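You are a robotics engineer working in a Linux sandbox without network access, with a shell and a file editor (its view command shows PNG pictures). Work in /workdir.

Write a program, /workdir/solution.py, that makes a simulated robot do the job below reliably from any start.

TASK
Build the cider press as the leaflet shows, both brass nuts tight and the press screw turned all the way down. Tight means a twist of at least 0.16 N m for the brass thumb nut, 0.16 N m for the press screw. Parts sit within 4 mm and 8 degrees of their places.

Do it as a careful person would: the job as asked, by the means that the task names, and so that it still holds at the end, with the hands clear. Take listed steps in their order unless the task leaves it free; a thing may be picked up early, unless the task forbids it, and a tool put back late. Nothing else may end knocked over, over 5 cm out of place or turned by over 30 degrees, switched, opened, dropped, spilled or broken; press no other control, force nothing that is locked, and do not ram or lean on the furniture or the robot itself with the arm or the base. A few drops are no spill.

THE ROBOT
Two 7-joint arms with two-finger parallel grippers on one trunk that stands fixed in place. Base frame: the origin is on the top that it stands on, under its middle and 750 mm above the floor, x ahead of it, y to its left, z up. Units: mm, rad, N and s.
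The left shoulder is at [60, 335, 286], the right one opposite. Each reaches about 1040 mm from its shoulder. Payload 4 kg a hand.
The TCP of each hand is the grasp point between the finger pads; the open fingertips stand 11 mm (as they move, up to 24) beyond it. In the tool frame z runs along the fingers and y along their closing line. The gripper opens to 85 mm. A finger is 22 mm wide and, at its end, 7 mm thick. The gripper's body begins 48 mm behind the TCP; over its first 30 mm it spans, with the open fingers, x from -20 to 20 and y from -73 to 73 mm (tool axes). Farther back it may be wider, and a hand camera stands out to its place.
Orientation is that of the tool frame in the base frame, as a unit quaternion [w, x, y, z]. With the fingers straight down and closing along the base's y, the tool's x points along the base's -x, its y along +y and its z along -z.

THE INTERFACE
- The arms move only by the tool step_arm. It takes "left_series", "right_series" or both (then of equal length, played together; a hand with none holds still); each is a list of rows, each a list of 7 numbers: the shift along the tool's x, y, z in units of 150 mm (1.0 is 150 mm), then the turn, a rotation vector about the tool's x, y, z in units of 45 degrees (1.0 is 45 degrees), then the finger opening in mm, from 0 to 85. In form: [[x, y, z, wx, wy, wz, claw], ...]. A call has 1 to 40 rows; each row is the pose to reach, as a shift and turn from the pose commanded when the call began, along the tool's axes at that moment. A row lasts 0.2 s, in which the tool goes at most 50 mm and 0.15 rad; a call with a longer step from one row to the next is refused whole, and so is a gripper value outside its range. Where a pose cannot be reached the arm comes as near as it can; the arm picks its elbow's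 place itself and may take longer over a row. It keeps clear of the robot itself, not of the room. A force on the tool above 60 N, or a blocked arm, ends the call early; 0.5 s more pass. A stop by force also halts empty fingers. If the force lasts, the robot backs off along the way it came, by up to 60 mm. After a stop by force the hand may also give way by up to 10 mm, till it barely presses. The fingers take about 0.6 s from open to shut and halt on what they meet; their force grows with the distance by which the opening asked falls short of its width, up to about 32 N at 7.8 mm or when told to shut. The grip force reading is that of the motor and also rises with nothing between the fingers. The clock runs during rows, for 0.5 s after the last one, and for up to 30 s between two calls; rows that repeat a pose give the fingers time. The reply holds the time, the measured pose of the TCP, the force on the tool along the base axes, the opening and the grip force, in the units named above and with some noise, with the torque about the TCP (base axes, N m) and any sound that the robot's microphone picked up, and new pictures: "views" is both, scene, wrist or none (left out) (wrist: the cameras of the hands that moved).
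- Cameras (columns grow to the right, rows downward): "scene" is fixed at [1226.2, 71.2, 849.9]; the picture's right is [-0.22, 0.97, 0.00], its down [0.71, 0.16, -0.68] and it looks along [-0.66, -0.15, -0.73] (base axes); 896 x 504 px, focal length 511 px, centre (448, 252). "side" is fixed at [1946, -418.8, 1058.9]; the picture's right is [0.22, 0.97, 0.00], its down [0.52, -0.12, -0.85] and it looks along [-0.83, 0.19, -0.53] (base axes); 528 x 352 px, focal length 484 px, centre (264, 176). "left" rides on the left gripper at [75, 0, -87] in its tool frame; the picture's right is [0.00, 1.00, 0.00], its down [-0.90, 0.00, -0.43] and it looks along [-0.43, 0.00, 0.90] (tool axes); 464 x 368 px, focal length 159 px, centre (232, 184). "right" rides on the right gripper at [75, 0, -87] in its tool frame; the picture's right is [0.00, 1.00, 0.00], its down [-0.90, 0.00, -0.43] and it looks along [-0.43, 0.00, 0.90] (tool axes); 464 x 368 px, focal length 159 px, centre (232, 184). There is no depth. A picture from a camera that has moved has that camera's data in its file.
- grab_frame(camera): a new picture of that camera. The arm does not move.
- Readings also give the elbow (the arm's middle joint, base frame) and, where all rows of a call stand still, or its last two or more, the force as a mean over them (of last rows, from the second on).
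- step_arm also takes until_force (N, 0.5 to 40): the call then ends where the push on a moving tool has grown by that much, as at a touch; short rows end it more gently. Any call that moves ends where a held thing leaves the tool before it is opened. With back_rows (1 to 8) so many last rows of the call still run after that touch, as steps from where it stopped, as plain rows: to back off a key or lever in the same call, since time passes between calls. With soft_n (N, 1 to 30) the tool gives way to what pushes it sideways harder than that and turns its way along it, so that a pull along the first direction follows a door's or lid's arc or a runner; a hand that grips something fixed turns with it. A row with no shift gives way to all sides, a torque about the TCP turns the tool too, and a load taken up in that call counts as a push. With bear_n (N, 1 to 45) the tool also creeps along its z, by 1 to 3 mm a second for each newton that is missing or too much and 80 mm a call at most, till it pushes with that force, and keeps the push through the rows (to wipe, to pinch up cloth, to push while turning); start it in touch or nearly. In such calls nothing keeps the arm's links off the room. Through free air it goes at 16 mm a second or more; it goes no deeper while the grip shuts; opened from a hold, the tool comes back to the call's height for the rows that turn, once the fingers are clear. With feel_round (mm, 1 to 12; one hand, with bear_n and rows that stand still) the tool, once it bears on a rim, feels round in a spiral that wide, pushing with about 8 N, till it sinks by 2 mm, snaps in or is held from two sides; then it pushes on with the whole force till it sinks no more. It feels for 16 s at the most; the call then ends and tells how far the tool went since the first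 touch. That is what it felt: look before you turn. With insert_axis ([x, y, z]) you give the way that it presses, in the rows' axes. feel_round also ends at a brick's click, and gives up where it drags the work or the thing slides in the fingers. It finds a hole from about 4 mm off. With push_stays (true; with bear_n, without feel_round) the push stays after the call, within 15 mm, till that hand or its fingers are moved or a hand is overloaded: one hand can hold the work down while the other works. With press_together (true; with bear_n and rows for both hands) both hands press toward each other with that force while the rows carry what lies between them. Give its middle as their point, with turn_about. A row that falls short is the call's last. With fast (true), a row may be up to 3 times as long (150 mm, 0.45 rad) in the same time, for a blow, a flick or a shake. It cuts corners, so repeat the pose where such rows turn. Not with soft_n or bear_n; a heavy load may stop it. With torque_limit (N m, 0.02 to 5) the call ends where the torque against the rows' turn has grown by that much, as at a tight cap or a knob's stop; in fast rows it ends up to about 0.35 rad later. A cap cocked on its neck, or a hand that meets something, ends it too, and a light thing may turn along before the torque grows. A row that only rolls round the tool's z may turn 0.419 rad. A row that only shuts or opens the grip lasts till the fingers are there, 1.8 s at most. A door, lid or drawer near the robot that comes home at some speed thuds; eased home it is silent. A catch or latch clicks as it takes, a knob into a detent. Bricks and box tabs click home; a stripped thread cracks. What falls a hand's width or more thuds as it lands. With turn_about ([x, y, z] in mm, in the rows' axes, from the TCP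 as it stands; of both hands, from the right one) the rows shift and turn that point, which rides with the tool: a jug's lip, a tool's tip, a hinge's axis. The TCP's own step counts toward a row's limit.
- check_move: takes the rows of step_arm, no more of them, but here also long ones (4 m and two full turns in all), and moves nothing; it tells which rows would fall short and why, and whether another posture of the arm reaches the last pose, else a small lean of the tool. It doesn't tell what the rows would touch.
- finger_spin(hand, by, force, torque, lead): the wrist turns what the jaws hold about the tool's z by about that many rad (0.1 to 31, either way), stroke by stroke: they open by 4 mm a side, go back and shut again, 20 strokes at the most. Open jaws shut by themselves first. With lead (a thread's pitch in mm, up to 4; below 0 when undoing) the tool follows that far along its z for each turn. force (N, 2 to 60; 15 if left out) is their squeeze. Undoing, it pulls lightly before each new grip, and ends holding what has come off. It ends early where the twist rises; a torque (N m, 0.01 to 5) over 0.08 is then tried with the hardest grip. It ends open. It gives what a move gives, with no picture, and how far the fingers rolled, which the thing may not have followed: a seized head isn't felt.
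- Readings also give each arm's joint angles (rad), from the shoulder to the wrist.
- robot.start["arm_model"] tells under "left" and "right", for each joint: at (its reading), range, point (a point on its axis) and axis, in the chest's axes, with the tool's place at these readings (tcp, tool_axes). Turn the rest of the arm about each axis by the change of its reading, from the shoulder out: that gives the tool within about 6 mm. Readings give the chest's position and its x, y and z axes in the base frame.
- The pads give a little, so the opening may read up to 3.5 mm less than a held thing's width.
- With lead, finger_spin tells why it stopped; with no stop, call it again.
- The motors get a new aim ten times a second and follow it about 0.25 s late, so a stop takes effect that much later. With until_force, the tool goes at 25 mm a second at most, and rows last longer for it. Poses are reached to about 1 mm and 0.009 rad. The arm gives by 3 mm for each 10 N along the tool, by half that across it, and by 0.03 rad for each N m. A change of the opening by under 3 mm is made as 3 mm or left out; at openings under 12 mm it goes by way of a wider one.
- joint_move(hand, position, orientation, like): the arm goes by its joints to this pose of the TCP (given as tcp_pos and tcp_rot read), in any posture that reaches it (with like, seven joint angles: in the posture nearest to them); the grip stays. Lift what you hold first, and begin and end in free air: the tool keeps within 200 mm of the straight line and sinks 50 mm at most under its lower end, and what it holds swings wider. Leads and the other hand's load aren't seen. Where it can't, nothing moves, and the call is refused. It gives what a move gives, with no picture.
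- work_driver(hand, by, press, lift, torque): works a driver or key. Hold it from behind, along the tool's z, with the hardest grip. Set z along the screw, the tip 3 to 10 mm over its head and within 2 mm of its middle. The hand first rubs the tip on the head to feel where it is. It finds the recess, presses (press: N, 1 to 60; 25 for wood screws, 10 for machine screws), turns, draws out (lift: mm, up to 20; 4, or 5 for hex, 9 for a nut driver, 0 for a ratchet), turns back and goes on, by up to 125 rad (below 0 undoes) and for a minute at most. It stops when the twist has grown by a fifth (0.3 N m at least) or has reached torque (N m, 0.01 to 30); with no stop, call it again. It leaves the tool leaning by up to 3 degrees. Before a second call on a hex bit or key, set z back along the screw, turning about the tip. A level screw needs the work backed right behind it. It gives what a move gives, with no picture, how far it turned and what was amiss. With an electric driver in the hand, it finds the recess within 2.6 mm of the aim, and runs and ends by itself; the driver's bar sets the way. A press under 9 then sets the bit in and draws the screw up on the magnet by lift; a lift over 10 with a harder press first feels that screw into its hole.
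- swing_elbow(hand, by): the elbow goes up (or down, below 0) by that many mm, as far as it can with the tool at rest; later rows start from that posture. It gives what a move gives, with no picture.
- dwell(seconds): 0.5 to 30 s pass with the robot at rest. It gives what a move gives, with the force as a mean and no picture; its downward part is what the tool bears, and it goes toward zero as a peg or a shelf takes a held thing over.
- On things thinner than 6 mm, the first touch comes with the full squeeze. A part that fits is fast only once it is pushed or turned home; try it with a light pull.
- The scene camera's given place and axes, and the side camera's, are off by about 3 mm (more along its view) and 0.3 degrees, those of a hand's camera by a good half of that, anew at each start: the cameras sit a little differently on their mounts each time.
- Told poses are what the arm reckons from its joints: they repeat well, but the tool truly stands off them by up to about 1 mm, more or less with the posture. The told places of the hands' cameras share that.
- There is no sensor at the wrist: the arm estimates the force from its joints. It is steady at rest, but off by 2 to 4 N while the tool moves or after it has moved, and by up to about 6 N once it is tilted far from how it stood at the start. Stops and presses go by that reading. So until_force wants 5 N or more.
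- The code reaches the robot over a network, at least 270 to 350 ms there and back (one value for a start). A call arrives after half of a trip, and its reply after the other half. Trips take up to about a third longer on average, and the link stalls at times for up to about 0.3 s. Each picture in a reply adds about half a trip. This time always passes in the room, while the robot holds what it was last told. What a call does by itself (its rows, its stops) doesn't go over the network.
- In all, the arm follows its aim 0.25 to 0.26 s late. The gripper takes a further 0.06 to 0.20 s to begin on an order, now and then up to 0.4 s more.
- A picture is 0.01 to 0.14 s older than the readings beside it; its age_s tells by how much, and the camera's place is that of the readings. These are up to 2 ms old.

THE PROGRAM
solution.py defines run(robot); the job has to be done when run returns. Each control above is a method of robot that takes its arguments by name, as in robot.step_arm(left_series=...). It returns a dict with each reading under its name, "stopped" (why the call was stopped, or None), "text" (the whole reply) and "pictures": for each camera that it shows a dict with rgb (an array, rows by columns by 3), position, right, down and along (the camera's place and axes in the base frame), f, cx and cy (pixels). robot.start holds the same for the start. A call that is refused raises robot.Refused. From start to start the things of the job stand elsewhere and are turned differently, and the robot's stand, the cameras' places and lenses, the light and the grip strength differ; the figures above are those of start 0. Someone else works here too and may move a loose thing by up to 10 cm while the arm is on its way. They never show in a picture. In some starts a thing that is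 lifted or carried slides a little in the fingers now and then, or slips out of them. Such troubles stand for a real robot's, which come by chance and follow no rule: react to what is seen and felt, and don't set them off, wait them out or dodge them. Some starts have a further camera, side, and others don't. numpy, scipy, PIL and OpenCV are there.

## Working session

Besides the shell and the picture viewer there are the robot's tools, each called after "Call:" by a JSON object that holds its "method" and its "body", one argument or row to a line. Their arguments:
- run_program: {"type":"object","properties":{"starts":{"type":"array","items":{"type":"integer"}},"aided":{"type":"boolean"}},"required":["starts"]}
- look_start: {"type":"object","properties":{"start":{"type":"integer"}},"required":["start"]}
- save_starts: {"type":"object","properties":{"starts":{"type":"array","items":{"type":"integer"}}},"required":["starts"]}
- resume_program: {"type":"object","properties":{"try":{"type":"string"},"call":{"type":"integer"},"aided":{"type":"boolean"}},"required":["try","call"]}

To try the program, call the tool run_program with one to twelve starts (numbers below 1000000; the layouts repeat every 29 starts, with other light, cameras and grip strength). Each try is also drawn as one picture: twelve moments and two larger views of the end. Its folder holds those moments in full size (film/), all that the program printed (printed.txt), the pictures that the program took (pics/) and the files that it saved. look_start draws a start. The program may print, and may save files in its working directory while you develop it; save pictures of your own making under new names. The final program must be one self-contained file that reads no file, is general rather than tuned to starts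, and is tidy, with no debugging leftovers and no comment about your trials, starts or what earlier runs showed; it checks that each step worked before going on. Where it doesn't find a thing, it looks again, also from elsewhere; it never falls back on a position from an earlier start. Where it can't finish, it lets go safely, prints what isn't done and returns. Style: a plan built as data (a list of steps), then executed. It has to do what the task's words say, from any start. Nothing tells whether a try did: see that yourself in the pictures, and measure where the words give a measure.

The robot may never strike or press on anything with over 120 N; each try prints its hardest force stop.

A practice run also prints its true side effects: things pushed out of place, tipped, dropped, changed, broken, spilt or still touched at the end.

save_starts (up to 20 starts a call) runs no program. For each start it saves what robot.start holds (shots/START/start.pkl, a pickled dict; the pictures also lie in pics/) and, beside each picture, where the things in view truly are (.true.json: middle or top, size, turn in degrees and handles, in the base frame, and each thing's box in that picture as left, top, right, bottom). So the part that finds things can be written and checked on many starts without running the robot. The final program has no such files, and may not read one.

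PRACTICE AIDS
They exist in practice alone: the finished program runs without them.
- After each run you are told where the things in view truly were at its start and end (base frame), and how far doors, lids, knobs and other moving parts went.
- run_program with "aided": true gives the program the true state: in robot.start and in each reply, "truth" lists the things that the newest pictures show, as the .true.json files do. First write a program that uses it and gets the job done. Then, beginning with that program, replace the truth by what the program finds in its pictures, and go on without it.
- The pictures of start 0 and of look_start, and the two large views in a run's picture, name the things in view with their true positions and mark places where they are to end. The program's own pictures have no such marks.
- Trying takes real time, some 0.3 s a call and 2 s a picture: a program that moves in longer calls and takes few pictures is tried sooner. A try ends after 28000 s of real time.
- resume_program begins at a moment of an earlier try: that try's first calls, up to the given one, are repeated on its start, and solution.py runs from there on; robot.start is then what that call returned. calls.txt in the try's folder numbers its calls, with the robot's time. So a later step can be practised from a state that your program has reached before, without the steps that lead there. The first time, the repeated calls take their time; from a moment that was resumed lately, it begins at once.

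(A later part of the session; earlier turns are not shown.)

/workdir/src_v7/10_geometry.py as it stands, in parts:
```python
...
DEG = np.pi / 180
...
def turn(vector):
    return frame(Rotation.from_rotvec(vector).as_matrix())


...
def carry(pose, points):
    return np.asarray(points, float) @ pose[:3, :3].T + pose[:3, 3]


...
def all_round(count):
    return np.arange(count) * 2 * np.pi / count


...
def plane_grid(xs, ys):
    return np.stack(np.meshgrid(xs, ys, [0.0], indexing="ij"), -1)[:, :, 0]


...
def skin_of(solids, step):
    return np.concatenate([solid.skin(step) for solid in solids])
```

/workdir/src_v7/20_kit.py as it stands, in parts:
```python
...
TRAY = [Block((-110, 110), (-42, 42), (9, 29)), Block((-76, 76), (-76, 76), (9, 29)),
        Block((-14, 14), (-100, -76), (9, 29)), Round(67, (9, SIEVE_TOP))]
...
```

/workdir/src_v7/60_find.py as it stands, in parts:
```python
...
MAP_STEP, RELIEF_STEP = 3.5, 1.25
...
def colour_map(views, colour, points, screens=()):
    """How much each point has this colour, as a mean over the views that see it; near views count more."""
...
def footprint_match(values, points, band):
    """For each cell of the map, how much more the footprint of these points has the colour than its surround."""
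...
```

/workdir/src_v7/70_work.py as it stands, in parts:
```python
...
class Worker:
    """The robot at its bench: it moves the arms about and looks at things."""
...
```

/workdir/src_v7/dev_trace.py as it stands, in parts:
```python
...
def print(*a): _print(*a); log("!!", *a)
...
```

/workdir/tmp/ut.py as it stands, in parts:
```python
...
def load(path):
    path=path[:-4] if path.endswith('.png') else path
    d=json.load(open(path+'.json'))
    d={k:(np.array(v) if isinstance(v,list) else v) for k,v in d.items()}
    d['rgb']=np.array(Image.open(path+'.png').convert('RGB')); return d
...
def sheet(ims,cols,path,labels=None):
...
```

```bash
cd /workdir; cat src/30_vision.py src/60_find.py
```

```text
# ---------------------------------------------------------------- seeing

def ramp(values, low, high):
    return np.clip((values - low) / (high - low), 0, 1)


def in_sight(points, eye, screens):
    """Which of the points none of these things hides from the eye."""
    free = np.ones(len(points), bool)
    for screen in screens:
        into = inverse(screen.pose)
        local, local_eye = carry(into, points), carry(into, eye)
        behind = free & screen.kind.bounds.hides(local, local_eye, 0.5)
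        if behind.any():
            free[behind] = ~hidden_by(screen.kind.solids, local[behind], local_eye, 0.5)
    return free


class View:
    """A picture with its camera. Press is the pose of the press, as far as it is known,
    and hand the pose and opening of the gripper that the camera rides on."""

    def __init__(self, picture, press=None, hand=None, mount=np.eye(4)):
        axes = np.array([picture[name] for name in ("right", "down", "along")]).T
        self.told = frame(Rotation.from_matrix(axes).as_matrix(), picture["position"])
        self.pose = self.told @ mount
        self.focal, self.middle = picture["f"], np.array([picture["cx"], picture["cy"]]) - 0.5
        self.rgb = np.asarray(picture["rgb"], np.uint8)
        self.press, self.hand = press, hand
        self.layers = {}

    @property
    def eye(self):
        return self.pose[:3, 3]

    def project(self, points, pose=None):
        local = carry(inverse(self.pose if pose is None else pose), points)
        return self.middle + self.focal * local[..., :2] / np.maximum(local[..., 2:], 1)

    def mm_per_pixel(self, point):
        return max((point - self.eye) @ self.pose[:3, 2], 20) / self.focal

    def coarser(self, point, mm_per_pixel):
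        """The same view with pixels at least this large at the point."""
        shrink = min(1.0, self.mm_per_pixel(point) / mm_per_pixel)
        small = copy.copy(self)
        small.rgb = cv2.resize(self.rgb, None, fx=shrink, fy=shrink, interpolation=cv2.INTER_AREA)
        small.focal, small.middle, small.layers = self.focal * shrink, (self.middle + 0.5) * shrink - 0.5, {}
        return small

    def sees(self, points, screens=()):
        """Which points are in the picture, and hidden neither by the hand nor by one of these things."""
        pixels = self.project(points)
        seen = np.all((pixels > 2) & (pixels < np.array(self.rgb.shape[1::-1]) - 3), -1)
        if self.hand:
            into = inverse(self.hand[0])
            seen[seen] = ~hidden_by(finger_solids(self.hand[1]), carry(into, points[seen]), carry(into, self.eye), 1.0)
        seen[seen] = in_sight(points[seen], self.eye, screens)
        return seen

    def layer(self, name):
        if name not in self.layers:
            self.layers[name] = np.asarray(LAYERS[name](self), np.float32)
        return self.layers[name]

    def sample(self, name, pixels):
        flat = np.asarray(pixels, np.float32).reshape(-1, 2)
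        image = self.layer(name)
        grid = np.resize(flat, (len(flat) // 1024 + 1, 1024, 2))
        values = cv2.remap(image, grid, None, cv2.INTER_LINEAR)
        return values.reshape((-1,) + image.shape[2:])[:len(flat)].reshape(pixels.shape[:-1] + image.shape[2:])


def smooth_layer(view):
    return cv2.GaussianBlur(view.rgb.astype(np.float32), (0, 0), 0.6)


def red_layer(view):
    r, g, b = cv2.split(view.layer("smooth"))
    return ramp((r - g - 1.5 * np.maximum(g - b, 0)) / (r + 30), 0.05, 0.25)


def dark_layer(view):
    r, g, b = cv2.split(view.layer("smooth"))
    return ramp(np.maximum(r, g), 115, 50) * ramp((r - b) / (r + 40), 0.35, 0.2)


def warm_layer(view):
    r, g, b = cv2.split(view.layer("smooth"))
    return ramp((r - b) / (r + 15), 0.3, 0.65) * (1 - view.layer("red"))


def oak_layer(view):
    """Oak is redder for its brightness than the pine board in the same picture."""
    board = carry(view.press, BARE_BOARD)
    pine = view.sample("smooth", view.project(board[view.sees(board)]))
    if len(pine) < 20:
        return view.layer("warm")
    pine = np.median(pine[pine[:, 1] >= np.median(pine[:, 1])], 0)
    r, g, b = cv2.split(view.layer("smooth") / (pine + 1))
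    return ramp(3.5 * r - 4.4 * g + b, 0.18, 0.3) * ramp(b / (r + 0.05), 1.2, 1.0) * (1 - view.layer("red"))


def pale_layer(view):
    return np.log(np.maximum(view.layer("smooth")[..., 2], 50) / 50)


def grain_layer(view):
    """The direction of edges as a doubled angle, of unit length where they are clear."""
    across, down = (cv2.Scharr(view.layer("smooth"), -1, *order, scale=1 / 32) for order in ((1, 0), (0, 1)))
    xx, yy, xy = (across ** 2).sum(-1), (down ** 2).sum(-1), (across * down).sum(-1)
    floor = 5 + 0.03 * view.layer("smooth").max(-1)
    return np.dstack([xx - yy, 2 * xy]) / (xx + yy + floor ** 2)[..., None]


LAYERS = {"smooth": smooth_layer, "red": red_layer, "dark": dark_layer, "warm": warm_layer, "oak": oak_layer,
          "pale": pale_layer, "grain": grain_layer}


def find_sieve_holes(view, press, reach):
    """Which of the sieve's holes are seen, and at which pixels; they may be off by reach (mm)."""
    scale = view.mm_per_pixel(carry(press, SIEVE_TOP * Z))
    size = max(0.9, 1.2 / scale)
    spots = ndimage.gaussian_laplace(np.log(view.rgb.mean(-1) + 20), size) * size ** 2
    view.layers["spots"] = np.clip(spots, -0.05, 0.05).astype(np.float32)
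    ticks = np.arange(-reach, reach + 0.1, 0.75)
    offsets = np.stack(np.meshgrid(ticks, ticks, [0.0]), -1).reshape(-1, 1, 3)
    guesses = np.concatenate([carry(press, carry(turn(Z * yaw), SIEVE_HOLES) + offsets)
                             for yaw in np.arange(-reach, reach + 0.1, 1.5) * 0.7 * DEG])
    holes = guesses[view.sample("spots", view.project(guesses)).sum(1).argmax()]
    seen, found = [], []
    for index in np.flatnonzero(view.sees(holes)):
        column, row = np.round(view.project(holes[index])).astype(int)
        down, across = np.unravel_index(spots[row - 1:row + 2, column - 1:column + 2].argmax(), (3, 3))
        around = spots[row + down - 2:row + down + 1, column + across - 2:column + across + 1]
        if around.shape == (3, 3) and around[1, 1] >= max(around.max(), 0.012):
            seen.append(index)
            found.append([column + across - 1 + peak_offset(*around[1]), row + down - 1 + peak_offset(*around[:, 1])])
    return np.array(seen, int), np.reshape(found, (-1, 2))


def peak_offset(before, at, after):
    return np.clip((after - before) / 2 / np.maximum(2 * at - before - after, 1e-9), -1, 1)


def fit_sieve(views, press, mount, reach, mount_play=1e-3):
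    """The press's pose and the camera's error on its mount, from the sieve's holes; None if too few fit."""
    sightings = [(view, *find_sieve_holes(view, press, reach)) for view in views]
    sightings = [sighting for sighting in sightings if len(sighting[1]) >= 10]
    if len(sightings) < 0.7 * len(views):
        return None

    def poses(values):
        return press @ shift(*values[:2], 0) @ turn(Z * values[2]), mount @ twist(values[3:])

    def misses(values):
        new_press, new_mount = poses(values)
        pixels = [view.project(carry(new_press, SIEVE_HOLES[seen]), view.told @ new_mount) - found
                  for view, seen, found in sightings]
        return np.r_[np.concatenate(pixels).ravel(), values[3:] / mount_play / np.repeat([4.0, 0.008], 3)]

    fit = optimize.least_squares(misses, np.zeros(9), loss="soft_l1", f_scale=0.25, x_scale="jac")
    return poses(fit.x) if np.percentile(np.abs(fit.fun), 75) < 0.45 else None


Outline = namedtuple("Outline", "points normals inward")


def contour(kind, eye, step):
    """The edges of a part that the eye sees, all in the part's frame: points, directions, and the side
    on which the part lies (1 to the right as the eye sees it, -1 to the left, 0 on both)."""
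    edges = [map(np.concatenate, zip(*solid.edges(eye, step))) for solid in kind.solids]
    points, ways = map(np.concatenate, zip(*edges))
    sight = unit(eye - points)
    keep = np.sum([solid.distance(points) < 0.05 for solid in kind.solids], 0) == 1
    keep &= np.abs((sight * ways).sum(1)) < 0.97
    keep[keep] = ~hidden_by(kind.solids, points[keep], eye, -0.2)
    points, ways, right = points[keep], ways[keep], unit(np.cross(ways, sight)[keep])
    beside = np.r_[points + 1.2 * right, points - 1.2 * right]
    covered = hidden_by(kind.solids, eye + 3 * (beside - eye), eye, 0).reshape(2, -1).astype(int)
    return points, ways, covered[0] - covered[1]


def edge_pixels(view, poses, points, ways):
    """Where the points of edges show in the picture, and the normals to the right of the edges there."""
    pixels, ahead = (view.project(carry_each(poses, along)) for along in (points, points + 0.1 * ways))
    return pixels, unit(ahead - pixels)[..., ::-1] * (-1, 1)


def outline(kind, pose, view, screens=()):
    """The edges that the view should show."""
    step = max(2.0, 2.2 * view.mm_per_pixel(carry(pose, kind.bounds.middle)))
    points, ways, inward = contour(kind, carry(inverse(pose), view.eye), step)
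    seen = view.sees(carry(pose, points), screens)
    return Outline(points[seen], edge_pixels(view, pose, points[seen], ways[seen])[1], inward[seen])


def edge_clarity(view, pixels, normals, inward, colour):
    """How clearly edges with these normals show at these pixels."""
    doubled = np.stack([normals[..., 0] ** 2 - normals[..., 1] ** 2, 2 * normals[..., 0] * normals[..., 1]], -1)
    along = np.maximum((view.sample("grain", pixels) * doubled).sum(-1), 0)
    inside, outside = (view.sample(colour, pixels + side * inward[..., None] * normals) for side in (1.5, -1.5))
    return along * np.where(inward, ramp(inside - outside, -0.6, 0.3), 0.5)


@functools.cache
def sketches(kind):
    """Directions all round a part, and its contour from each: equally many points of one end, of the other end
    and of its sides."""
    heights = spaced(-1, 1, 0.01)
    sights = circle(1, 2.39996 * np.arange(len(heights))) * np.sqrt(1 - heights ** 2)[:, None] + np.outer(heights, Z)
    axis, contours = kind.bounds.half.argmax(), []
    for sight in sights:
        points, ways, inward = contour(kind, kind.core + 220 * sight, 2.0)
        end = np.sign(points - kind.core)[:, axis] * (np.abs(ways[:, axis]) < 0.7)
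        groups = [np.flatnonzero((end == which) | (which not in end)) for which in (-1, 1, 0)]
        chosen = np.concatenate([group[spaced(0, len(group), len(group) / 30).astype(int)] for group in groups])
        contours.append((points[chosen], ways[chosen], inward[chosen]))
    return sights, *map(np.array, zip(*contours))


def likeness(kind, poses, views, stride=1):
    """For each of the poses, how clearly the views show both ends and the sides of the part, in its colour."""
    sights, points, ways, inward = sketches(kind)
    shares = np.full((len(poses), 3), 0.03)
    for view, first in itertools.product(views, range(0, len(poses), 2000)):
        some = poses[first:first + 2000]
        toward = np.einsum("ni,nij->nj", view.eye - carry_each(some, kind.core[None])[:, 0], some[:, :3, :3])
        sketch = (toward @ sights.T).argmax(1), slice(stride // 2, None, stride)
        pixels, normals = edge_pixels(view, some, points[sketch], ways[sketch])
        colour = view.sample(kind.colour, pixels + 1.5 * inward[sketch][..., None] * normals)
        clarity = edge_clarity(view, pixels, normals, inward[sketch], kind.colour) * (0.2 + 0.8 * colour)
        shares[first:first + 2000] += clarity.reshape(len(some), 3, -1).mean(-1) / len(views)
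    return np.cbrt(shares.prod(1))


def match_edges(view, pixels, edges, colour, reach):
    """How far along each normal the best edge lies, and how clear it is."""
    steps = np.arange(-reach - 0.5, reach + 0.6, 0.5)
    track = pixels[:, None] + steps[:, None] * edges.normals[:, None]
    ahead, behind = (view.sample("smooth", track + side * edges.normals[:, None]) for side in (0.7, -0.7))
    strength = np.linalg.norm(ahead - behind, axis=-1)
    clear = edge_clarity(view, track, edges.normals[:, None], edges.inward[:, None], colour)
    peak = (strength[:, 1:-1] >= strength[:, :-2]) & (strength[:, 1:-1] >= strength[:, 2:])
    merit = peak * (clear * np.sqrt(strength) * np.exp(-0.8 * (steps / reach) ** 2))[:, 1:-1]
    rows, best = np.arange(len(pixels)), merit.argmax(1) + 1
    offsets = steps[best] + 0.5 * peak_offset(*(strength[rows, best + k] for k in (-1, 0, 1)))
    return offsets, clear[rows, best] * (merit.max(1) > 0)


Fit = namedtuple("Fit", "kind pose support")
REACHES = (4, 3, 2, 1.5, 1.5)


def best_of(fits):
    return max(fits, key=lambda fit: fit.support)


def refine(kind, pose, views, play, screens=(), pivot=None, reaches=REACHES):
    """Moves the part's model until its edges lie on those of the pictures. Play is how far it may be off
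    along and about the axes of the pivot. Support is the share of its edges that are then borne out."""
    pivot = spot(carry(pose, kind.core), heading(pose[:3, 0])) if pivot is None else pivot
    hung, moved, support = inverse(pivot) @ pose, np.zeros(6), 0.0
    firmness = np.diag(np.r_[1 / np.square(play), 1 / 0.3 ** 2])
    for reach in reaches:
        slopes, offsets, clears = [], [], []
        for view in views:
            edges = outline(kind, pose, view, screens)
            if len(edges.points) < 6:
                continue
            points = carry(pose, edges.points)
            pixels = view.project(points)
            offset, clear = match_edges(view, pixels, edges, kind.colour, reach)
            pull = np.stack([((view.project(points + 0.01 * axis) - pixels) * edges.normals).sum(1) / 0.01
                             for axis in pivot[:3, :3].T], 1)
            slopes.append(np.c_[pull, np.cross(carry(inverse(pivot), points) - moved[:3], pull), edges.inward])
            offsets.append(offset)
            clears.append(clear)
        if not slopes:
            return Fit(kind, pose, 0.0)
        slopes, offsets, clears = map(np.concatenate, (slopes, offsets, clears))
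        step = np.zeros(7)
        for tolerance in np.geomspace(reach, 0.25 * reach, 5):
            weights = clears / (1 + ((offsets - slopes @ step) / tolerance) ** 2) ** 2
            step = np.linalg.solve(slopes.T * weights @ slopes + firmness,
                                   slopes.T * weights @ offsets - firmness @ np.r_[moved, 0])
        moved = moved + step[:6]
        pose = pivot @ twist(moved) @ hung
        support = ramp(clears, 0.05, 0.4) @ np.exp(-((offsets - slopes @ step) / 0.7) ** 2) / (len(clears) + 15)
    return Fit(kind, pose, support / kind.contrast)


# ---------------------------------------------------------------- finding

MAP_STEP, RELIEF_STEP = 3.5, 1.25
LEANS = [np.eye(4)[None]] + [np.array([turn(circle(lean * DEG, azimuth))
                                       for lean in (-58, -42, -28, -17, -8, 0, 8, 17, 28, 42, 58)])
                             for azimuth in all_round(8)[:4]]
FREE_PLAY = (3, 3, 2, 0.1, 0.1, 0.1)
LEVEL_PLAY = (3, 3, 1e-3, 1e-5, 1e-5, 0.1)
RACK_PLAY = (0.2, 2, 1e-3, 0.003, 0.01, 0.03)
FAINT, FAIR, CLEAR, SURE = 0.22, 0.3, 0.35, 0.55
NEAR, WIDE = 18.0, 120.0
CAP_OVER = shift(2 * CAP.core) @ OVER
# The kinds that are searched for together, and the support from afar that spares them a closer look.
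LOOK_ALIKES = {(HOOP,): CLEAR, (BEAM,): CLEAR, (PLUNGER,): CLEAR, (SCREW,): CLEAR, (NUT, CAP): SURE, (STAVE,): SURE}


def colour_map(views, colour, points, screens=()):
    """How much each point has this colour, as a mean over the views that see it; near views count more."""
    flat = points.reshape(-1, 3)
    total, weight = np.zeros(len(flat)), np.full(len(flat), 0.1)
    for view in views:
        seen = np.flatnonzero(view.sees(flat, screens))
        sharpness = np.square(view.focal / np.linalg.norm(flat[seen] - view.eye, axis=1))
        total[seen] += sharpness * view.sample(colour, view.project(flat[seen]))
        weight[seen] += sharpness
    return (total / weight).reshape(points.shape[:-1]).astype(np.float32)


def footprint_match(values, points, band):
    """For each cell of the map, how much more the footprint of these points has the colour than its surround."""
    cells = np.round(points[:, :2] / MAP_STEP).astype(int)
    half = np.abs(cells).max() + band + 2
    inside = np.zeros((2 * half + 1,) * 2, bool)
    inside[tuple((cells + half).T)] = True
    inside = ndimage.binary_closing(inside, np.ones((3, 3)))
    around = ndimage.binary_dilation(inside, iterations=band + 1) & ~ndimage.binary_dilation(inside)
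    return cv2.filter2D(values, -1, inside / inside.sum() - around / around.sum())


def find_press(views):
    """The rough pose of the press, by the shape of its red tray; None if it is not seen."""
    grid = plane_grid(np.arange(60, 1000, MAP_STEP), np.arange(-520, 560, MAP_STEP))
    red = colour_map(views, "red", grid + 28 * Z)
    tray = skin_of(TRAY, 3)
    tray = tray[np.hypot(tray[:, 0], tray[:, 1]) > 48]
    best_match, best_pose = 0.4, None
    for yaw in all_round(120):
        match = footprint_match(red, carry(turn(Z * yaw), tray), 4)
        if match.max() > best_match:
            best_match, best_pose = match.max(), shift(grid.reshape(-1, 3)[match.argmax()]) @ turn(Z * yaw)
    return best_pose


def bench_grid(bench):
    return carry(bench.press, plane_grid(np.arange(-500, 580, MAP_STEP), np.arange(-250, 340, MAP_STEP)))


def peaks_of(match, count, least):
    """The cells of the highest separate peaks of the map."""
    cells = np.argwhere((match == ndimage.maximum_filter(match, 9)) & (match > least))
    return [tuple(cell) for cell in cells[np.argsort(-match[tuple(cells.T)])[:count]]]


def find_leaflet(views, bench):
    """The leaflet behind the board, first by the pale strip along its foot; None if it is not seen."""
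    grid = carry(bench.press, plane_grid(np.arange(-450, 450, MAP_STEP), np.arange(145, 380, MAP_STEP)))
    pale = colour_map(views, "pale", grid + 5 * Z, bench.screens())
    strip = LEAFLET.skin[LEAFLET.skin[:, 2] < 15]
    yaws = np.arange(-40, 41, 1.5) * DEG
    matches = np.array([footprint_match(pale, carry(turn(Z * yaw) @ LEAFLET_LEAN, strip), 3) for yaw in yaws])
    views = [view.coarser(carry(bench.press, 200 * Y), 4.0) for view in views]
    for k, row, column in peaks_of(matches, 8, 0.02):
        foot = shift(grid[row, column]) @ frame(bench.press[:3, :3]) @ turn(Z * yaws[k])
        fit = best_of(refine(LEAFLET, foot @ shift(along, -4, 0) @ LEAFLET_LEAN, views, (20, 8, 1, 0.02, 0.002, 0.05),
                             pivot=foot) for along in (-40, -20, 0, 20, 40))
        if fit.support > 0.58:
            return Thing(LEAFLET, fit.pose)
    return None


def find_cloth(views, bench):
    """The largest patch of warm colour off the board, if it is larger than any part; else None."""
    grid = bench_grid(bench)
    warm = colour_map(views, "warm", grid + 25 * Z, bench.screens(bench.cloth)) > 0.4
    patches, _ = ndimage.label(ndimage.binary_opening(warm & (bench.above_ground(grid + 40 * Z) > 39), iterations=2))
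    cloth = patches == np.argmax(np.bincount(patches.ravel(), minlength=2)[1:]) + 1
    if cloth.sum() * MAP_STEP ** 2 < 13000:
        return None
    return Thing(Kind("cloth", None, [Round(22, (0, 55), at[:2]) for at in grid[::8, ::8][cloth[::8, ::8]]]), np.eye(4))


def likely_places(kind, views, bench, count):
    """The places where the pictures have most the colour and footprint of this kind, each with how well it matches."""
    grid = bench_grid(bench)
    maps, best = {}, np.zeros(grid.shape[:2])
    for attitude in kind.attitudes:
        bulk = carry(attitude, kind.skin)
        bulk[:, 2] -= bulk[:, 2].min()
        height = min((17, 35, 58), key=lambda level: abs(5 - carry(attitude, kind.skin)[:, 2].min() - level))
        if height not in maps:
            maps[height] = colour_map(views, kind.colour, grid + height * Z, bench.screens())
        best = np.maximum(best, footprint_match(maps[height], bulk[np.abs(bulk[:, 2] + BOARD_TOP - height) < 25], 3))
    best *= (1 - bench.doubt_of(kind, grid)) ** 2 * (np.linalg.norm(grid, axis=-1) > ROOM_ROUND_TRUNK)
    if bench.leaflet:
        across, behind, _ = np.moveaxis(carry(inverse(bench.leaflet.pose), grid), -1, 0)
        best[(behind > 0) & (np.abs(across) < 260)] = 0
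    if bench.cloth and kind.colour in ("warm", "oak"):
        best[distance_to(bench.cloth.kind.solids, grid) < 25] = 0
    return [(grid[cell], best[cell]) for cell in peaks_of(best, count, 0.12)]


def best_views(views, point, screens, count):
    """The sharpest views that have a free sight of what is round the point."""
    around = point + np.r_[np.eye(3), -np.eye(3)[:2]] * 12
    merits = [np.mean(view.sees(around, screens)) ** 2 / np.linalg.norm(view.eye - point) for view in views]
    return [views[k] for k in np.argsort(merits)[:-count - 1:-1] if merits[k] > 0]


def resting_poses(kind, place, spread, bench, ignore):
    """The poses in which a part could rest with its core within spread of the place: in each of its attitudes,
    and leaning from these as far as what lies under it lets it sink."""
    stride, middle = 2 + (spread > 40), shift(*place[:2], 0) @ frame(bench.press[:3, :3])
    count = int(spread / RELIEF_STEP / stride)
    margin = int(np.linalg.norm(kind.pith - kind.core, axis=1).max() / RELIEF_STEP) + 1
    ticks = np.arange(-count, count + 1) * stride * RELIEF_STEP
    relief = bench.relief(middle, RELIEF_STEP, count * stride + margin, ignore)
    under = np.lib.stride_tricks.sliding_window_view(relief, (2 * count * stride + 1,) * 2)[..., ::stride, ::stride]
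    found = []
    for attitude, leans in itertools.product(kind.attitudes, LEANS):
        points = carry_each(leans @ attitude, kind.pith).astype(np.float32)
        across, along = np.moveaxis(np.round(points[..., :2] / RELIEF_STEP).astype(int) + margin, -1, 0)
        heights = (under[across, along] - points[..., 2, None, None]).max(1) + PITH_DEPTH
        rests = heights == ndimage.minimum_filter1d(heights, 3, axis=0)
        rests[[0, len(leans) // 2, -1]] &= len(leans) == 1
        lean, i, j = np.nonzero(rests)
        poses = leans[lean] @ attitude
        poses[:, :3, 3] += np.c_[ticks[i], ticks[j], heights[rests]]
        found.append((middle @ poses).astype(np.float32))
    return np.concatenate(found)


def best_poses(kind, poses, views, count):
    """Those of the poses that the views bear out best, each well apart from the better ones."""
    for stride, most in ((6, len(poses) // 20 + 300), (1, 2000)):
        poses = poses[np.argsort(-likeness(kind, poses, views, stride))[:most]]
    marks = carry_each(poses, kind.bounds.middle + np.diag(kind.bounds.half))
    while count and len(poses):
        yield shift(poses[0, :3, 3]) @ turn(untwist(poses[0])[3:])
        same = carry_each(poses[0] @ kind.twins, kind.bounds.middle + np.diag(kind.bounds.half))
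        apart = np.linalg.norm(marks[:, None] - same, axis=-1).max(-1).min(-1) > 3 + kind.size / 10
        poses, marks, count = poses[apart], marks[apart], count - 1


def levelled(fit, bench):
    """The fit's pose set flat on the ground under it, if it is nearly so and there is room for that; else None."""
    kind, core = fit.kind, carry(fit.pose, fit.kind.core)
    axes = fit.pose[:3, :3].T[0 if kind is STAVE else 2:]
    up = max(np.r_[axes, -axes], key=lambda axis: axis[2])
    level = swing(up, Z) @ frame(fit.pose[:3, :3]) @ shift(-kind.core)
    ground = BOARD_TOP * (core[2] - bench.above_ground(core) > BOARD_TOP - 0.01)
    level = shift(*core[:2], ground - carry(level, kind.skin)[:, 2].min()) @ level
    near = angle_between(up, Z) < 12 * DEG and abs(carry(level, kind.core)[2] - core[2]) < 4
    return level if near and bench.above_ground(carry(level, kind.skin)).min() > -1 else None


def refit(kind, pose, views, bench, ignore):
    """The fit of a part that has not changed its height or tilt."""
    return refine(kind, pose, views, LEVEL_PLAY, bench.screens(ignore))


def is_still_there(thing, views, bench):
    """Whether the views bear out a known thing. Among the rack's many edges, a stave is told by its colour."""
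    if bench.rack_place(thing.kind, thing.pose) is None:
        close = best_views(views, thing.top, bench.screens(thing), 4)
        return refit(thing.kind, thing.pose, close, bench, thing).support > FAINT
    line = carry(thing.pose, np.arange(45, 85, 4)[:, None] * Z)
    sides = [view for view in views if view.sees(line).all() and angle_between(view.eye - line[-1], Z) > 15 * DEG]
    return not sides or np.mean([view.sample("warm", view.project(line)) for view in sides]) > 0.45


def colour_share(fit, views, screens):
    """How much of what the views should show of the part has its colour."""
    kind, values = fit.kind, [np.zeros(1)]
    for view in views:
        eye = carry(inverse(fit.pose), view.eye)
        points = carry(fit.pose, kind.skin[~hidden_by(kind.solids, kind.skin, eye, -0.2)])
        values.append(view.sample(kind.colour, view.project(points))[view.sees(points, screens)])
    return np.concatenate(values).mean()


def hole_clarity(kind, pose, views, screens, unseen):
    """How clearly the views show the rim of the hole in a nut or cap; unseen if none of them faces it."""
    values = []
    for view in [view for view in views if abs(unit(view.eye - pose[:3, 3]) @ pose[:3, 2]) > 0.35]:
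        edges = outline(kind, pose, view, screens)
        points, normals, inward = (part[np.hypot(*edges.points[:, :2].T) < kind.solids[0].bore + 1] for part in edges)
        values.extend(2 * edge_clarity(view, view.project(carry(pose, points)), normals, 0 * inward, kind.colour))
    return np.mean(values or unseen)


def credit(fit, views, bench, ignore):
    """How far a fit is to be believed. A stave's straight edges match much else, so its ends have to show too,
    unless the rack hides its foot. A nut and the cap's two faces are told apart by their holes."""
    kind, screens = fit.kind, bench.screens(ignore)
    if kind is STAVE and bench.rack_place(kind, fit.pose) is None:
        return ramp(likeness(kind, fit.pose[None], views)[0], 0.1, 0.36)
    belief = ramp(colour_share(fit, views, screens), 0, 0.5 if kind is STAVE else 0.3)
    if kind in (NUT, CAP):
        belief *= ramp(hole_clarity(kind, fit.pose, views, screens, 1), -0.35, 0.3)
    if kind is CAP:
        belief *= ramp(hole_clarity(kind, fit.pose @ CAP_OVER, views, screens, 0), 1.4, 0.2)
    return belief * (1 - bench.doubt_of(kind, carry(fit.pose, kind.core)))


def locate(kind, place, views, bench, known=None, spread=NEAR):
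    """The best fit of a part whose core lies about over this place, in any way that it can lie there.
    Known is the thing that it is taken to be, if any."""
    screens = bench.screens(known)
    top = np.r_[place[:2], max(place[2], BOARD_TOP + kind.bounds.high[2])]
    views = best_views(views, top, screens, 4) if len(views) > 4 else views
    rough_views = [view.coarser(place, 1.8) for view in views]
    guesses = list(best_poses(kind, resting_poses(kind, place, spread, bench, known), rough_views, int(5 + spread / 5)))
    if kind is CAP:
        guesses += [pose @ CAP_OVER for pose in guesses[:3]]
    fits = [Fit(kind, guesses[0], 0.0)]
    for pose in guesses + ([known.pose] if known and known.kind is kind else []):
        pose = refine(kind, pose, rough_views, FREE_PLAY, screens, reaches=(4, 3)).pose
        fit = refine(kind, pose, views, FREE_PLAY, screens)
        racked, level = bench.rack_place(kind, fit.pose), levelled(fit, bench)
        if racked is not None:
            fit = refine(kind, racked, views, RACK_PLAY, screens)
        elif level is not None:
            fit = best_of([refit(kind, level, views, bench, known), fit._replace(support=0.7 * fit.support)])
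        skin = carry(fit.pose, kind.skin)
        sunk = max(-bench.above_ground(skin).min(), 0)
        lower = skin[np.argsort(skin[:, 2])[:len(skin) * 3 // 4]]
        if sunk < 3 and bench.room(np.insert(lower, 3, 0, 1), known) > -5.5:
            fits.append(Fit(kind, shift(0, 0, sunk) @ fit.pose, fit.support * credit(fit, views, bench, known)))
    return best_of(fits)
```

```bash
cd /workdir; ls runs/037_start111 runs/037_start111/pics | head -40; cat runs/037_start111/printed.txt | head -30; cat src/70_work.py
```

```text
runs/037_start111:
calls.txt
film
film.png
pics
printed.txt
solution.py

runs/037_start111/pics:
000_left.json
000_left.png
000_right.json
000_right.png
000_scene.json
000_scene.png
000_side.json
000_side.png
004_scene.json
004_scene.png
005_side.json
005_side.png
006_left.json
006_left.png
007_right.json
007_right.png
011_scene.json
011_scene.png
012_side.json
012_side.png
013_left.json
013_left.png
014_right.json
014_right.png
018_scene.json
018_scene.png
019_side.json
019_side.png
020_left.json
020_left.png
021_right.json
take stock: the base of the press was not found
take stock: the base of the press was not found
take stock: the base of the press was not found
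take stock: the base of the press was not found
take stock: the base of the press was not found
take stock: the base of the press was not found
take stock: the base of the press was not found
take stock: the base of the press was not found
take stock: the base of the press was not found
take stock: the base of the press was not found
Not done: set stave 1; set stave 2; set stave 3; set stave 4; set stave 5; set stave 6; set stave 7; set stave 8; set stave 9; set stave 10; set stave 11; set stave 12; put the hoop over the posts; put the plunger in; put the cap on the plunger; put the beam on the posts; put nut 1 on; tighten nut 1; put nut 2 on; tighten nut 2; put the screw into the beam; turn the screw down


# ---------------------------------------------------------------- getting about

CRUISE_HEIGHTS = (0, 140, 180, 220, 260, 300, 340, 380)
TALLEST_LOOSE = 100.0
LOOKING_OPENING = 24.0
GREAT_PROMISE = 1.0
CALIBRATION_TOUR = ((-60, 340, -100), (60, 230, -100), (0, 230, 0), (-40, 230, 100))
SURVEY_TOUR = ((-330, 60), (-320, -110), (-170, -130), (-130, 110), (50, -140), (110, 130), (230, -120), (300, 60),
               (410, -70))


def outlooks():
    """Attitudes of the hand, with a line of sight of its camera and what each costs."""
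    sights = [(unit(np.array(sight)), cost) for sight, cost in
              (((-0.25, 0, 1), 0.0), ((-0.15, 0.5, 1), 0.15), ((-0.15, -0.5, 1), 0.15))]
    for attitude, (sight, cost) in itertools.product(HAND_ATTITUDES, sights):
        yield attitude, carry(attitude, sight), cost + 0.8 * lean_of(attitude)


OUTLOOK_ATTITUDES, OUTLOOK_SIGHTS, OUTLOOK_COSTS = map(np.array, zip(*outlooks()))


class Worker:
    """The robot at its bench: it moves the arms about and looks at things."""

    def __init__(self, robot):
        self.robot = robot
        self.arms = [Arm(robot, "left"), Arm(robot, "right")]
        self.bench = Bench()
        self.surveys = itertools.count()
        hands = {arm.side: (arm.pose, arm.width) for arm in self.arms}
        self.first_views = [View(picture, hand=hands.get(name)) for name, picture in robot.start["pictures"].items()]

    def use(self, arm):
        if arm is not self.arm:
            self.park()
            self.arm = arm

    def park(self):
        arm = self.arm
        if arm.is_tangled():
            with contextlib.suppress(Trouble):
                arm.run_through(arm.path([arm.raised(arm.aim, arm.home[2, 3])], CRUISE_STRIDE))
            arm.untangle()
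        self.travel(arm.home)

    def travel(self, goal):
        """Goes up, across and down to the goal, on the lowest route that is clear and suits the arm."""
        arm, routes = self.arm, []

        def room(poses, floor=-np.inf):
            body = arm.body(poses, max(arm.width, arm.opening), arm.load)
            return min(self.bench.room(body), (body[:, 2] - floor).min() + 15)

        least_room = 0.8 * min(room([arm.aim]), room([goal]), 12) - 0.6
        least_ease = min(arm.ease(arm.aim), arm.ease(goal), 0) - 0.15
        for height, righted in itertools.product(CRUISE_HEIGHTS, (0, 0.5, 1)):
            stops = [arm.raised(arm.aim, height, righted), arm.raised(goal, height, righted), goal]
            rising, across, whole = (arm.route(stops[:count]) for count in (1, 2, 3))
            cramped = max(18 - room(across[len(rising) - 1:], TALLEST_LOOSE), least_room - room(whole), 0)
            strained = max(least_ease - arm.ease(np.array(whole)).min(), 0)
            routes.append((cramped + 8 * strained, whole))
            if not cramped and not strained:
                break
        arm.cruise(min(routes, key=lambda route: route[0])[1])

    def look(self):
        return self.arm.look(self.bench.press)

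    def look_at(self, target, distance, earlier=(), arms=None, ignore=None, through=False):
        """A new view of the target from about this distance, and from another side than the earlier ones.
        With through, it does not matter what stands before the target."""
        options = []
        for arm, stretch in itertools.product(arms or self.arms, (1, 1.25, 1.6, 2.2)):
            eyes = target - stretch * distance * OUTLOOK_SIGHTS
            poses = OUTLOOK_ATTITUDES.copy()
            poses[:, :3, 3] = eyes - poses[:, :3, :3] @ CAMERA_PLACE
            ease = arm.ease(poses)
            merit = ease - OUTLOOK_COSTS - np.log(stretch) - 0.15 * (arm is not self.arm)
            merit -= 0.03 * np.abs(arm.posture(poses).roll - arm.posture(arm.aim).roll)
            for view in earlier:
                merit -= ramp(angle_between(eyes - target, view.eye - target), 40 * DEG, 0)
            options += [(merit[k], arm, poses[k], eyes[k]) for k in np.flatnonzero(ease > 0.1)]
        for _, arm, pose, eye in sorted(options, key=lambda option: -option[0]):
            if ((through or in_sight(target[None], eye, self.bench.screens(ignore))[0])
                    and self.bench.room(arm.body([pose], LOOKING_OPENING, arm.load)) > 14):
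                self.use(arm)
                arm.opening = LOOKING_OPENING
                self.travel(pose)
                return self.look()
        raise NoOutlook("there is no clear place to look from")

    def look_round(self, target, distance, count=2, ignore=None, through=False):
        """Views of the target from so many sides, all with the same camera."""
        views = []
        for _ in range(count):
            views.append(self.look_at(target, distance, views, views and [self.arm], ignore, through))
        return views

    def room_views(self):
        cameras = [name for name in self.robot.start["pictures"] if name in ("scene", "side")]
        return [View(self.robot.grab_frame(camera=name)["pictures"][name], self.bench.press) for name in cameras]

    def over_press(self, aside, height, yaw):
        """A pose with the camera over the press: higher where something is in the way, leaning where the reach asks."""
        arm, middle = self.arm, self.bench.press[:3, 3]
        for lean, rise in itertools.product((0, 10, -10, 20, -20, 30, 40), range(0, 200, 10)):
            eye = spot(middle, heading(middle - arm.shoulder)) @ turn(-Y * lean * DEG) @ shift(0, 0, height + rise)
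            pose = eye @ pointing_down(yaw * DEG) @ shift(aside * Y - CAMERA_PLACE)
            if arm.ease(pose) > 0.1 and self.bench.room(arm.body([pose], arm.opening)) >= 18:
                return pose
        raise NoOutlook(f"the {arm.side} hand cannot be brought over the press")

    def calibrate(self):
        """Looks at the sieve from several sides, to learn the press's pose and how the camera sits on the hand.
        Gives the views, or None if they do not show the sieve."""
        arm, bench, views = self.arm, self.bench, []
        for stop in CALIBRATION_TOUR:
            self.travel(self.over_press(*stop))
            views.append(self.look())
            rough = fit_sieve(views[-1:], bench.press, arm.mount, 16)
            if rough and len(views) < 3:
                bench.press = rough[0]
        fine = fit_sieve(views, bench.press, arm.mount, 6, 1)
        if not fine:
            return None
        bench.press, arm.mount = fine
        for view in views:
            view.press, view.pose = bench.press, view.told @ arm.mount
        return views

    def sight_press(self, views):
        """Finds the press roughly; if these views do not show it, with the hands moved out of the way."""
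        self.bench.press = find_press(views)
        if self.bench.press is None:
            for arm in self.arms:
                arm.untangle()
            self.bench.press = find_press(self.room_views() + [arm.look(None) for arm in self.arms])
        if self.bench.press is None:
            raise Trouble("the base of the press was not found")

    def get_bearings(self):
        """Finds the press, takes both hands out of the way and calibrates their cameras. Gives the views taken."""
        self.sight_press(self.first_views)
        for arm in self.arms:
            self.arm, arm.opening = arm, LOOKING_OPENING
            self.park()
        views = []
        for arm in self.arms:
            self.use(arm)
            tour = self.calibrate()
            if not tour:
                self.sight_press([self.look()] + self.room_views())
                tour = self.calibrate()
            if not tour:
                raise Trouble("the sieve of the press was not found")
            views += tour
        self.bench.loose = [Thing(STAVE, self.bench.press @ place) for place in RACK_PLACES]
        return views

    def leads(self, kinds, count, views, far_views):
        """Fits of what may be things of these kinds, each with a place and its promise: first round where one was
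        lost, then wherever the views have their colour."""
        bench = self.bench
        for lost in [thing for thing in reversed(bench.lost) if thing.kind in kinds]:
            with contextlib.suppress(NoOutlook):
                place = np.r_[lost.core[:2], 30]
                fit = locate(lost.kind, place, self.look_round(place, 230, 4, through=True), bench, spread=WIDE)
                if fit.support > FAINT:
                    yield fit, place, GREAT_PROMISE
        for place, match in likely_places(kinds[0], views + far_views, bench, count + 8):
            yield best_of(locate(kind, place, views, bench) for kind in kinds), place, match

    def search(self, kinds, count, views, far_views):
        """Adds up to so many things of these kinds to the loose ones. Doubtful places get a closer look:
        at once if they promise much, else after all leads."""
        bench, doubtful = self.bench, []
        enough = len(bench.loose) + count

        def look_closer(place):
            with contextlib.suppress(NoOutlook):
                close = self.look_round(place, 170 + kinds[0].size / 2, 3)
                fit = best_of(locate(kind, place, close, bench) for kind in kinds)
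                if fit.support > CLEAR:
                    bench.loose.insert(0, Thing(fit.kind, fit.pose))

        for fit, place, promise in self.leads(kinds, count, views, far_views):
            place = carry(fit.pose, fit.kind.core) if fit.support > FAINT else place + (BOARD_TOP * Z + fit.kind.core)
            if fit.support > LOOK_ALIKES[kinds]:
                bench.loose.insert(0, Thing(fit.kind, fit.pose))
            elif promise >= GREAT_PROMISE:
                look_closer(place)
            else:
                doubtful.append((fit.support + promise, place))
            if len(bench.loose) == enough:
                return
        for _, place in sorted(doubtful, key=lambda pair: -pair[0]):
            if len(bench.loose) < enough:
                look_closer(place)

    def survey(self, wanted, earlier=()):
        """Looks all over the bench, checks the known loose things and searches for the missing ones."""
        bench, views = self.bench, list(earlier)
        aside = circle(25, 2.4 * next(self.surveys))
        for place in SURVEY_TOUR:
            with contextlib.suppress(NoOutlook):
                views.append(self.look_at(carry(bench.press, aside + (*place, 45)), 260, through=True))
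        far_views = self.room_views()
        bench.leaflet = bench.leaflet or find_leaflet(views + far_views, bench)
        bench.cloth = find_cloth(views + far_views, bench)
        for thing in [thing for thing in bench.loose if not is_still_there(thing, views, bench)]:
            bench.loose.remove(thing)
            bench.lost.append(thing)

        def missing(kinds):
            return sum(kind in kinds for kind in wanted) - sum(thing.kind in kinds for thing in bench.loose)

        for kinds in LOOK_ALIKES:
            if missing(kinds) > 0:
                self.search(kinds, missing(kinds), views, far_views)
            if missing(kinds) <= 0:
                bench.lost = [thing for thing in bench.lost if thing.kind not in kinds]
```

Call:
{"method": "save_starts", "body": {
  "starts": [111,24,82,140,169,198]
}}

```text
shots/111: start.pkl, pics/000_scene.true.json, pics/000_right.true.json, pics/000_left.true.json, pics/000_side.true.json
shots/24: start.pkl, pics/000_scene.true.json, pics/000_right.true.json, pics/000_left.true.json, pics/000_side.true.json
start 82: the simulator could not run this start; take another
start 140: the simulator could not run this start; take another
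shots/169: start.pkl, pics/000_scene.true.json, pics/000_right.true.json, pics/000_left.true.json, pics/000_side.true.json
shots/198: start.pkl, pics/000_scene.true.json, pics/000_right.true.json, pics/000_left.true.json, pics/000_side.true.json
```

View /workdir/runs/037_start111/pics/000_scene.png

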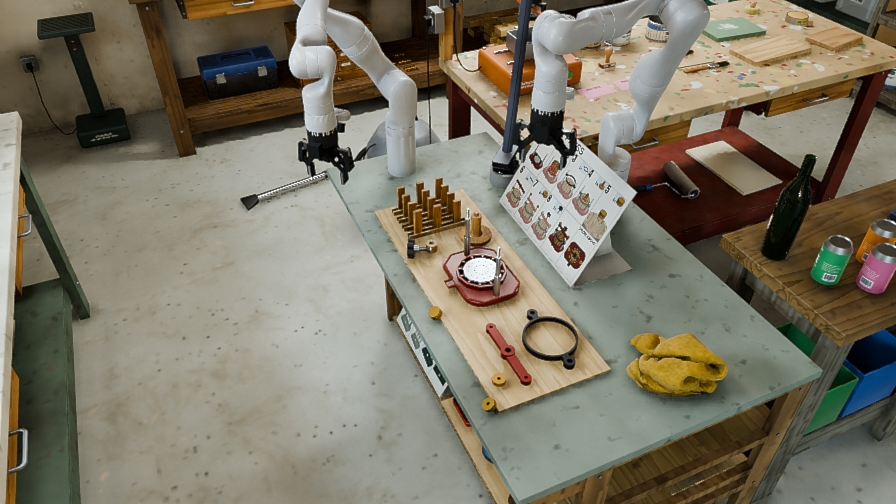

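```bash
cd /workdir; ls shots; cat tmp/tv.py | head -60; cat tmp/dv.py | head -40; cat tmp/ends.py; head -c 1500 shots/111/pics/000_scene.true.json
```

```text
0
1
10
11
111
12
13
14
15
16
169
17
18
19
198
2
20
21
22
23
24
25
26
27
28
3
4
5
6
7
8
9
# usage: tv.py RUN TAGREGEX STEPREGEX [half] : shows traced views with the believed things drawn
from dv import *
import re
KINDS={k.name:k for k in (STAVE,HOOP,PLUNGER,CAP,BEAM,NUT,SCREW)}
def bench_of(v):
    d=v.d; B=Bench(); B.press=d['press']
    B.loose=[Thing(KINDS[n],p) for n,p in d['loose']]; B.seated=[Thing(KINDS[n],p) for n,p in d['seated']]
    B.leaflet=Thing(LEAFLET,d['leaflet']) if d['leaflet'] is not None else None
    return B
def pick(run,tag,step):
    return [v for v in views_of(run) if re.search(tag,v.tag) and re.search(step,v.d['step'])]
if __name__=='__main__':
    V=pick(*sys.argv[1:4]); ims=[]
    for v in V:
        im=np.clip(v.rgb,0,255).astype('u1')
        ims.append(Image.fromarray(im))
    cols=2 if len(ims)<=4 else 3 if len(ims)<=9 else 4 if len(ims)<=16 else 6
    w=1480//cols
    sheet([i.resize((w,int(i.height*w/i.width)),Image.LANCZOS) for i in ims],cols,'/workdir/tmp/a.png',["%s %s #%d"%(v.tag,v.d['step'][-12:],v.d['call']) for v in V])
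import os,sys,pickle,json,time,glob; sys.path.insert(0,'/workdir/tmp')
for _f in sorted(glob.glob('/workdir/'+os.environ.get('SRC','src')+'/[1-9][0-9]_*.py')): exec(compile(open(_f).read(),_f,'exec'))
from ut import load, sheet
from PIL import Image, ImageDraw
np.set_printoptions(precision=2,suppress=True,linewidth=200)
def mk(d):
    t=d['told']; h,w=d['rgb'].shape[:2]
    v=View(dict(right=t[:3,0],down=t[:3,1],along=t[:3,2],position=t[:3,3],f=d['f'],cx=w/2,cy=h/2,rgb=d['rgb']),press=d.get('press'),hand=d['hand']); v.pose=d['pose']; v.tag=d.get('tag'); v.d=d; return v
def overlay(view,items,centre=None,half=None,size=300,screens=(),layer=None):
    # items: list of (kind,pose)
    pts=[view.project(carry(p,outline(s,p,view,screens).points)) for s,p in items]
    allp=np.concatenate(pts) if pts else np.zeros((0,2))
    if centre is None: c=(allp.min(0)+allp.max(0))/2 if len(allp) else view.middle
    else: c=view.project(centre)
    if half is None: half=max(20,np.ptp(allp,axis=0).max()*.62) if len(allp) else 100
    k=size/2/half
    M=np.array([[k,0,size/2-k*c[0]],[0,k,size/2-k*c[1]]])
    src=view.rgb.astype('f4') if layer is None else np.dstack([view.layer(layer)*255]*3)
    im=np.clip(cv2.warpAffine(src,M,(size,size),flags=cv2.INTER_CUBIC),0,255).astype('u1')
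    for i,P in enumerate(pts):
        for q in P*k+M[:,2]: cv2.circle(im,(int(q[0]*16),int(q[1]*16)),14,[(0,255,255),(255,0,255),(0,255,0),(0,80,255)][i%4],-1,cv2.LINE_AA,4)
    return im
def views_of(run):
    d=f'/workdir/runs/{run}'
    f=open((d if os.path.isdir(d) else sorted(glob.glob(d+'*'))[0])+'/views.pkl','rb'); out=[]
    while True:
        try: x=pickle.load(f)
        except Exception: break
        out+=x if isinstance(x,list) else [x]
    return [mk(v) for v in out]
def survey(run):
    V=views_of(run)
    B=Bench(); B.press=[v for v in V if 'press' in v.d][0].d['press']
    for v in V: v.press=B.press
    return B,[v for v in V if v.tag in('call','calr','sur')],[v for v in V if v.tag=='room'],V[0].d.get('truth')
RUNS=[r.split('/')[-1] for r in sorted(glob.glob('/workdir/runs/01[67]_*'))]
def desc(B,f):
    c=carry(inverse(B.press)@f.pose,f.kind.core); ax=(inverse(B.press)@f.pose)[:3]
    return "%s(%.1f,%.1f,%.1f t%.0f a%.0f y%.1f)"%(f.kind.name,*c,np.arccos(np.clip(ax[2,2],-1,1))/DEG,heading(ax[:,2])/DEG,heading(ax[:,0])/DEG)
import sys,glob,os
from PIL import Image,ImageDraw
ims=[]
for d in sorted(glob.glob('/workdir/runs/%s_*'%sys.argv[1])):
    f=Image.open(d+'/film.png').convert('RGB'); a=f.crop((0,620,640,980))
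    last=sorted([p for p in glob.glob(d+'/pics/*.png') if 'left' in p or 'right' in p],key=lambda p:int(os.path.basename(p).split('_')[0]))[-1]
    b=Image.open(last).convert('RGB').crop((112,40,352,280)).resize((360,360),Image.LANCZOS)
    im=Image.new('RGB',(820,360)); im.paste(a.crop((130,0,590,360)),(0,0)); im.paste(b,(460,0)); ImageDraw.Draw(im).text((4,4),os.path.basename(d),fill=(255,255,0)); ims.append(im)
S=Image.new('RGB',(1640,360*((len(ims)+1)//2)))
for i,im in enumerate(ims): S.paste(im,(820*(i%2),360*(i//2)))
S.save('/workdir/tmp/a.png')
{"time_s": 0.0, "things": [{"name": "oak stave", "centre": [283.0, -233.0, 53.0], "size": [10.0, 22.0, 88.0], "yaw": 45.0, "tilt": 0, "foot_top_z": [9.0, 97.0], "box": [397, 186, 405, 210]}, {"name": "oak stave", "centre": [313.0, -204.0, 53.0], "size": [10.0, 22.0, 88.0], "yaw": 45.0, "tilt": 0, "foot_top_z": [9.0, 97.0], "box": [402, 193, 411, 218]}, {"name": "oak stave", "centre": [342.0, -174.0, 53.0], "size": [10.0, 22.0, 88.0], "yaw": 45.0, "tilt": 0, "foot_top_z": [9.0, 97.0], "box": [408, 201, 416, 226]}, {"name": "oak stave", "centre": [372.0, -144.0, 53.0], "size": [10.0, 22.0, 88.0], "yaw": 45.0, "tilt": 0, "foot_top_z": [9.0, 97.0], "box": [413, 209, 422, 234]}, {"name": "oak stave", "centre": [240.0, -191.0, 53.0], "size": [10.0, 22.0, 88.0], "yaw": 45.0, "tilt": 0, "foot_top_z": [9.0, 97.0], "box": [416, 181, 424, 205]}, {"name": "oak stave", "centre": [270.0, -161.0, 53.0], "size": [10.0, 22.0, 88.0], "yaw": 45.0, "tilt": 0, "foot_top_z": [9.0, 97.0], "box": [422, 188, 430, 213]}, {"name": "oak stave", "centre": [300.0, -132.0, 53.0], "size": [10.0, 22.0, 88.0], "yaw": 45.0, "tilt": 0, "foot_top_z": [9.0, 97.0], "box": [427, 196, 436, 221]}, {"name": "oak stave", "centre": [330.0, -102.0, 53.0], "size": [10.0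, 22.0, 88.0], "yaw": 45.0, "tilt": 0, "foot_top_z": [9.0, 97.0], "box": [433, 204, 442, 229]}, {"name": "oak stave", "centre": [198.0, -148.0, 53.0], "size": [10.0, 22.0, 88.0], "yaw": 45.0, "tilt": 0, "foot_top_z": [9.0, 97.0], "box": [435, 176, 443, 200]
```

```bash
cd /workdir/tmp; cat > fp.py <<'E'
from dv import *
def first(n):
    s=pickle.load(open(f'/workdir/shots/{n}/start.pkl','rb'))
    class R: start=s
    w=Worker(R); return w.first_views
def truth(n):
    t=json.load(open(f'/workdir/shots/{n}/pics/000_scene.true.json'))['things']
    return [x for x in t if 'base' in x['name'] or 'press'==x['name']]
def matches(views):
    grid = plane_grid(np.arange(60, 1000, MAP_STEP), np.arange(-520, 560, MAP_STEP))
    red = colour_map(views, "red", grid + 28 * Z)
    tray = skin_of(TRAY, 3); tray = tray[np.hypot(tray[:, 0], tray[:, 1]) > 48]
    best=(0,)
    for yaw in all_round(120):
        m = footprint_match(red, carry(turn(Z * yaw), tray), 4)
        if m.max()>best[0]: best=(m.max(),grid.reshape(-1,3)[m.argmax()],yaw/DEG)
    return best,red
if __name__=='__main__':
    ims=[]
    for n in sys.argv[1:]:
        V=first(n); b,red=matches(V); print(n,len(V),b,[round(float(matches([v])[0][0]),2) for v in V],[(t['name'],t.get('centre')) for t in truth(n)])
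        ims.append(Image.fromarray((red*255).astype('u1')).convert('RGB'))
        for v in V: ims.append(Image.fromarray((matches([v])[1]*255).astype('u1')).convert('RGB'))
        if len(V)<4: ims.append(ims[-1])
    sheet(ims,5,'a.png')
E
OMP_NUM_THREADS=1 timeout 300 python -u fp.py 111 24 169 198; python - <<'E'
from PIL import Image
import glob
fs=['000_left','000_right','000_side','006_left','007_right']
S=Image.new('RGB',(1500,740))
for i,f in enumerate(fs): S.paste(Image.open(f'/workdir/runs/037_start111/pics/{f}.png'),(480*(i%3),370*(i//3)))
S.save('/workdir/tmp/b.png')
E
```

```text
111 4 (np.float32(0.36199167), array([483.5,  82. ,   0. ]), np.float64(42.0)) [0.25, 0.23, 0.35, 0.28] []
24 4 (np.float32(0.53642523), array([483.5,  82. ,   0. ]), np.float64(44.99999999999999)) [0.35, 0.23, 0.37, 0.35] []
169 4 (np.float32(0.5687555), array([487.,  82.,   0.]), np.float64(44.99999999999999)) [0.47, 0.29, 0.44, 0.2] []
198 4 (np.float32(0.6109646), array([483.5,  85.5,   0. ]), np.float64(44.99999999999999)) [0.6, 0.33, 0.36, 0.34] []
```

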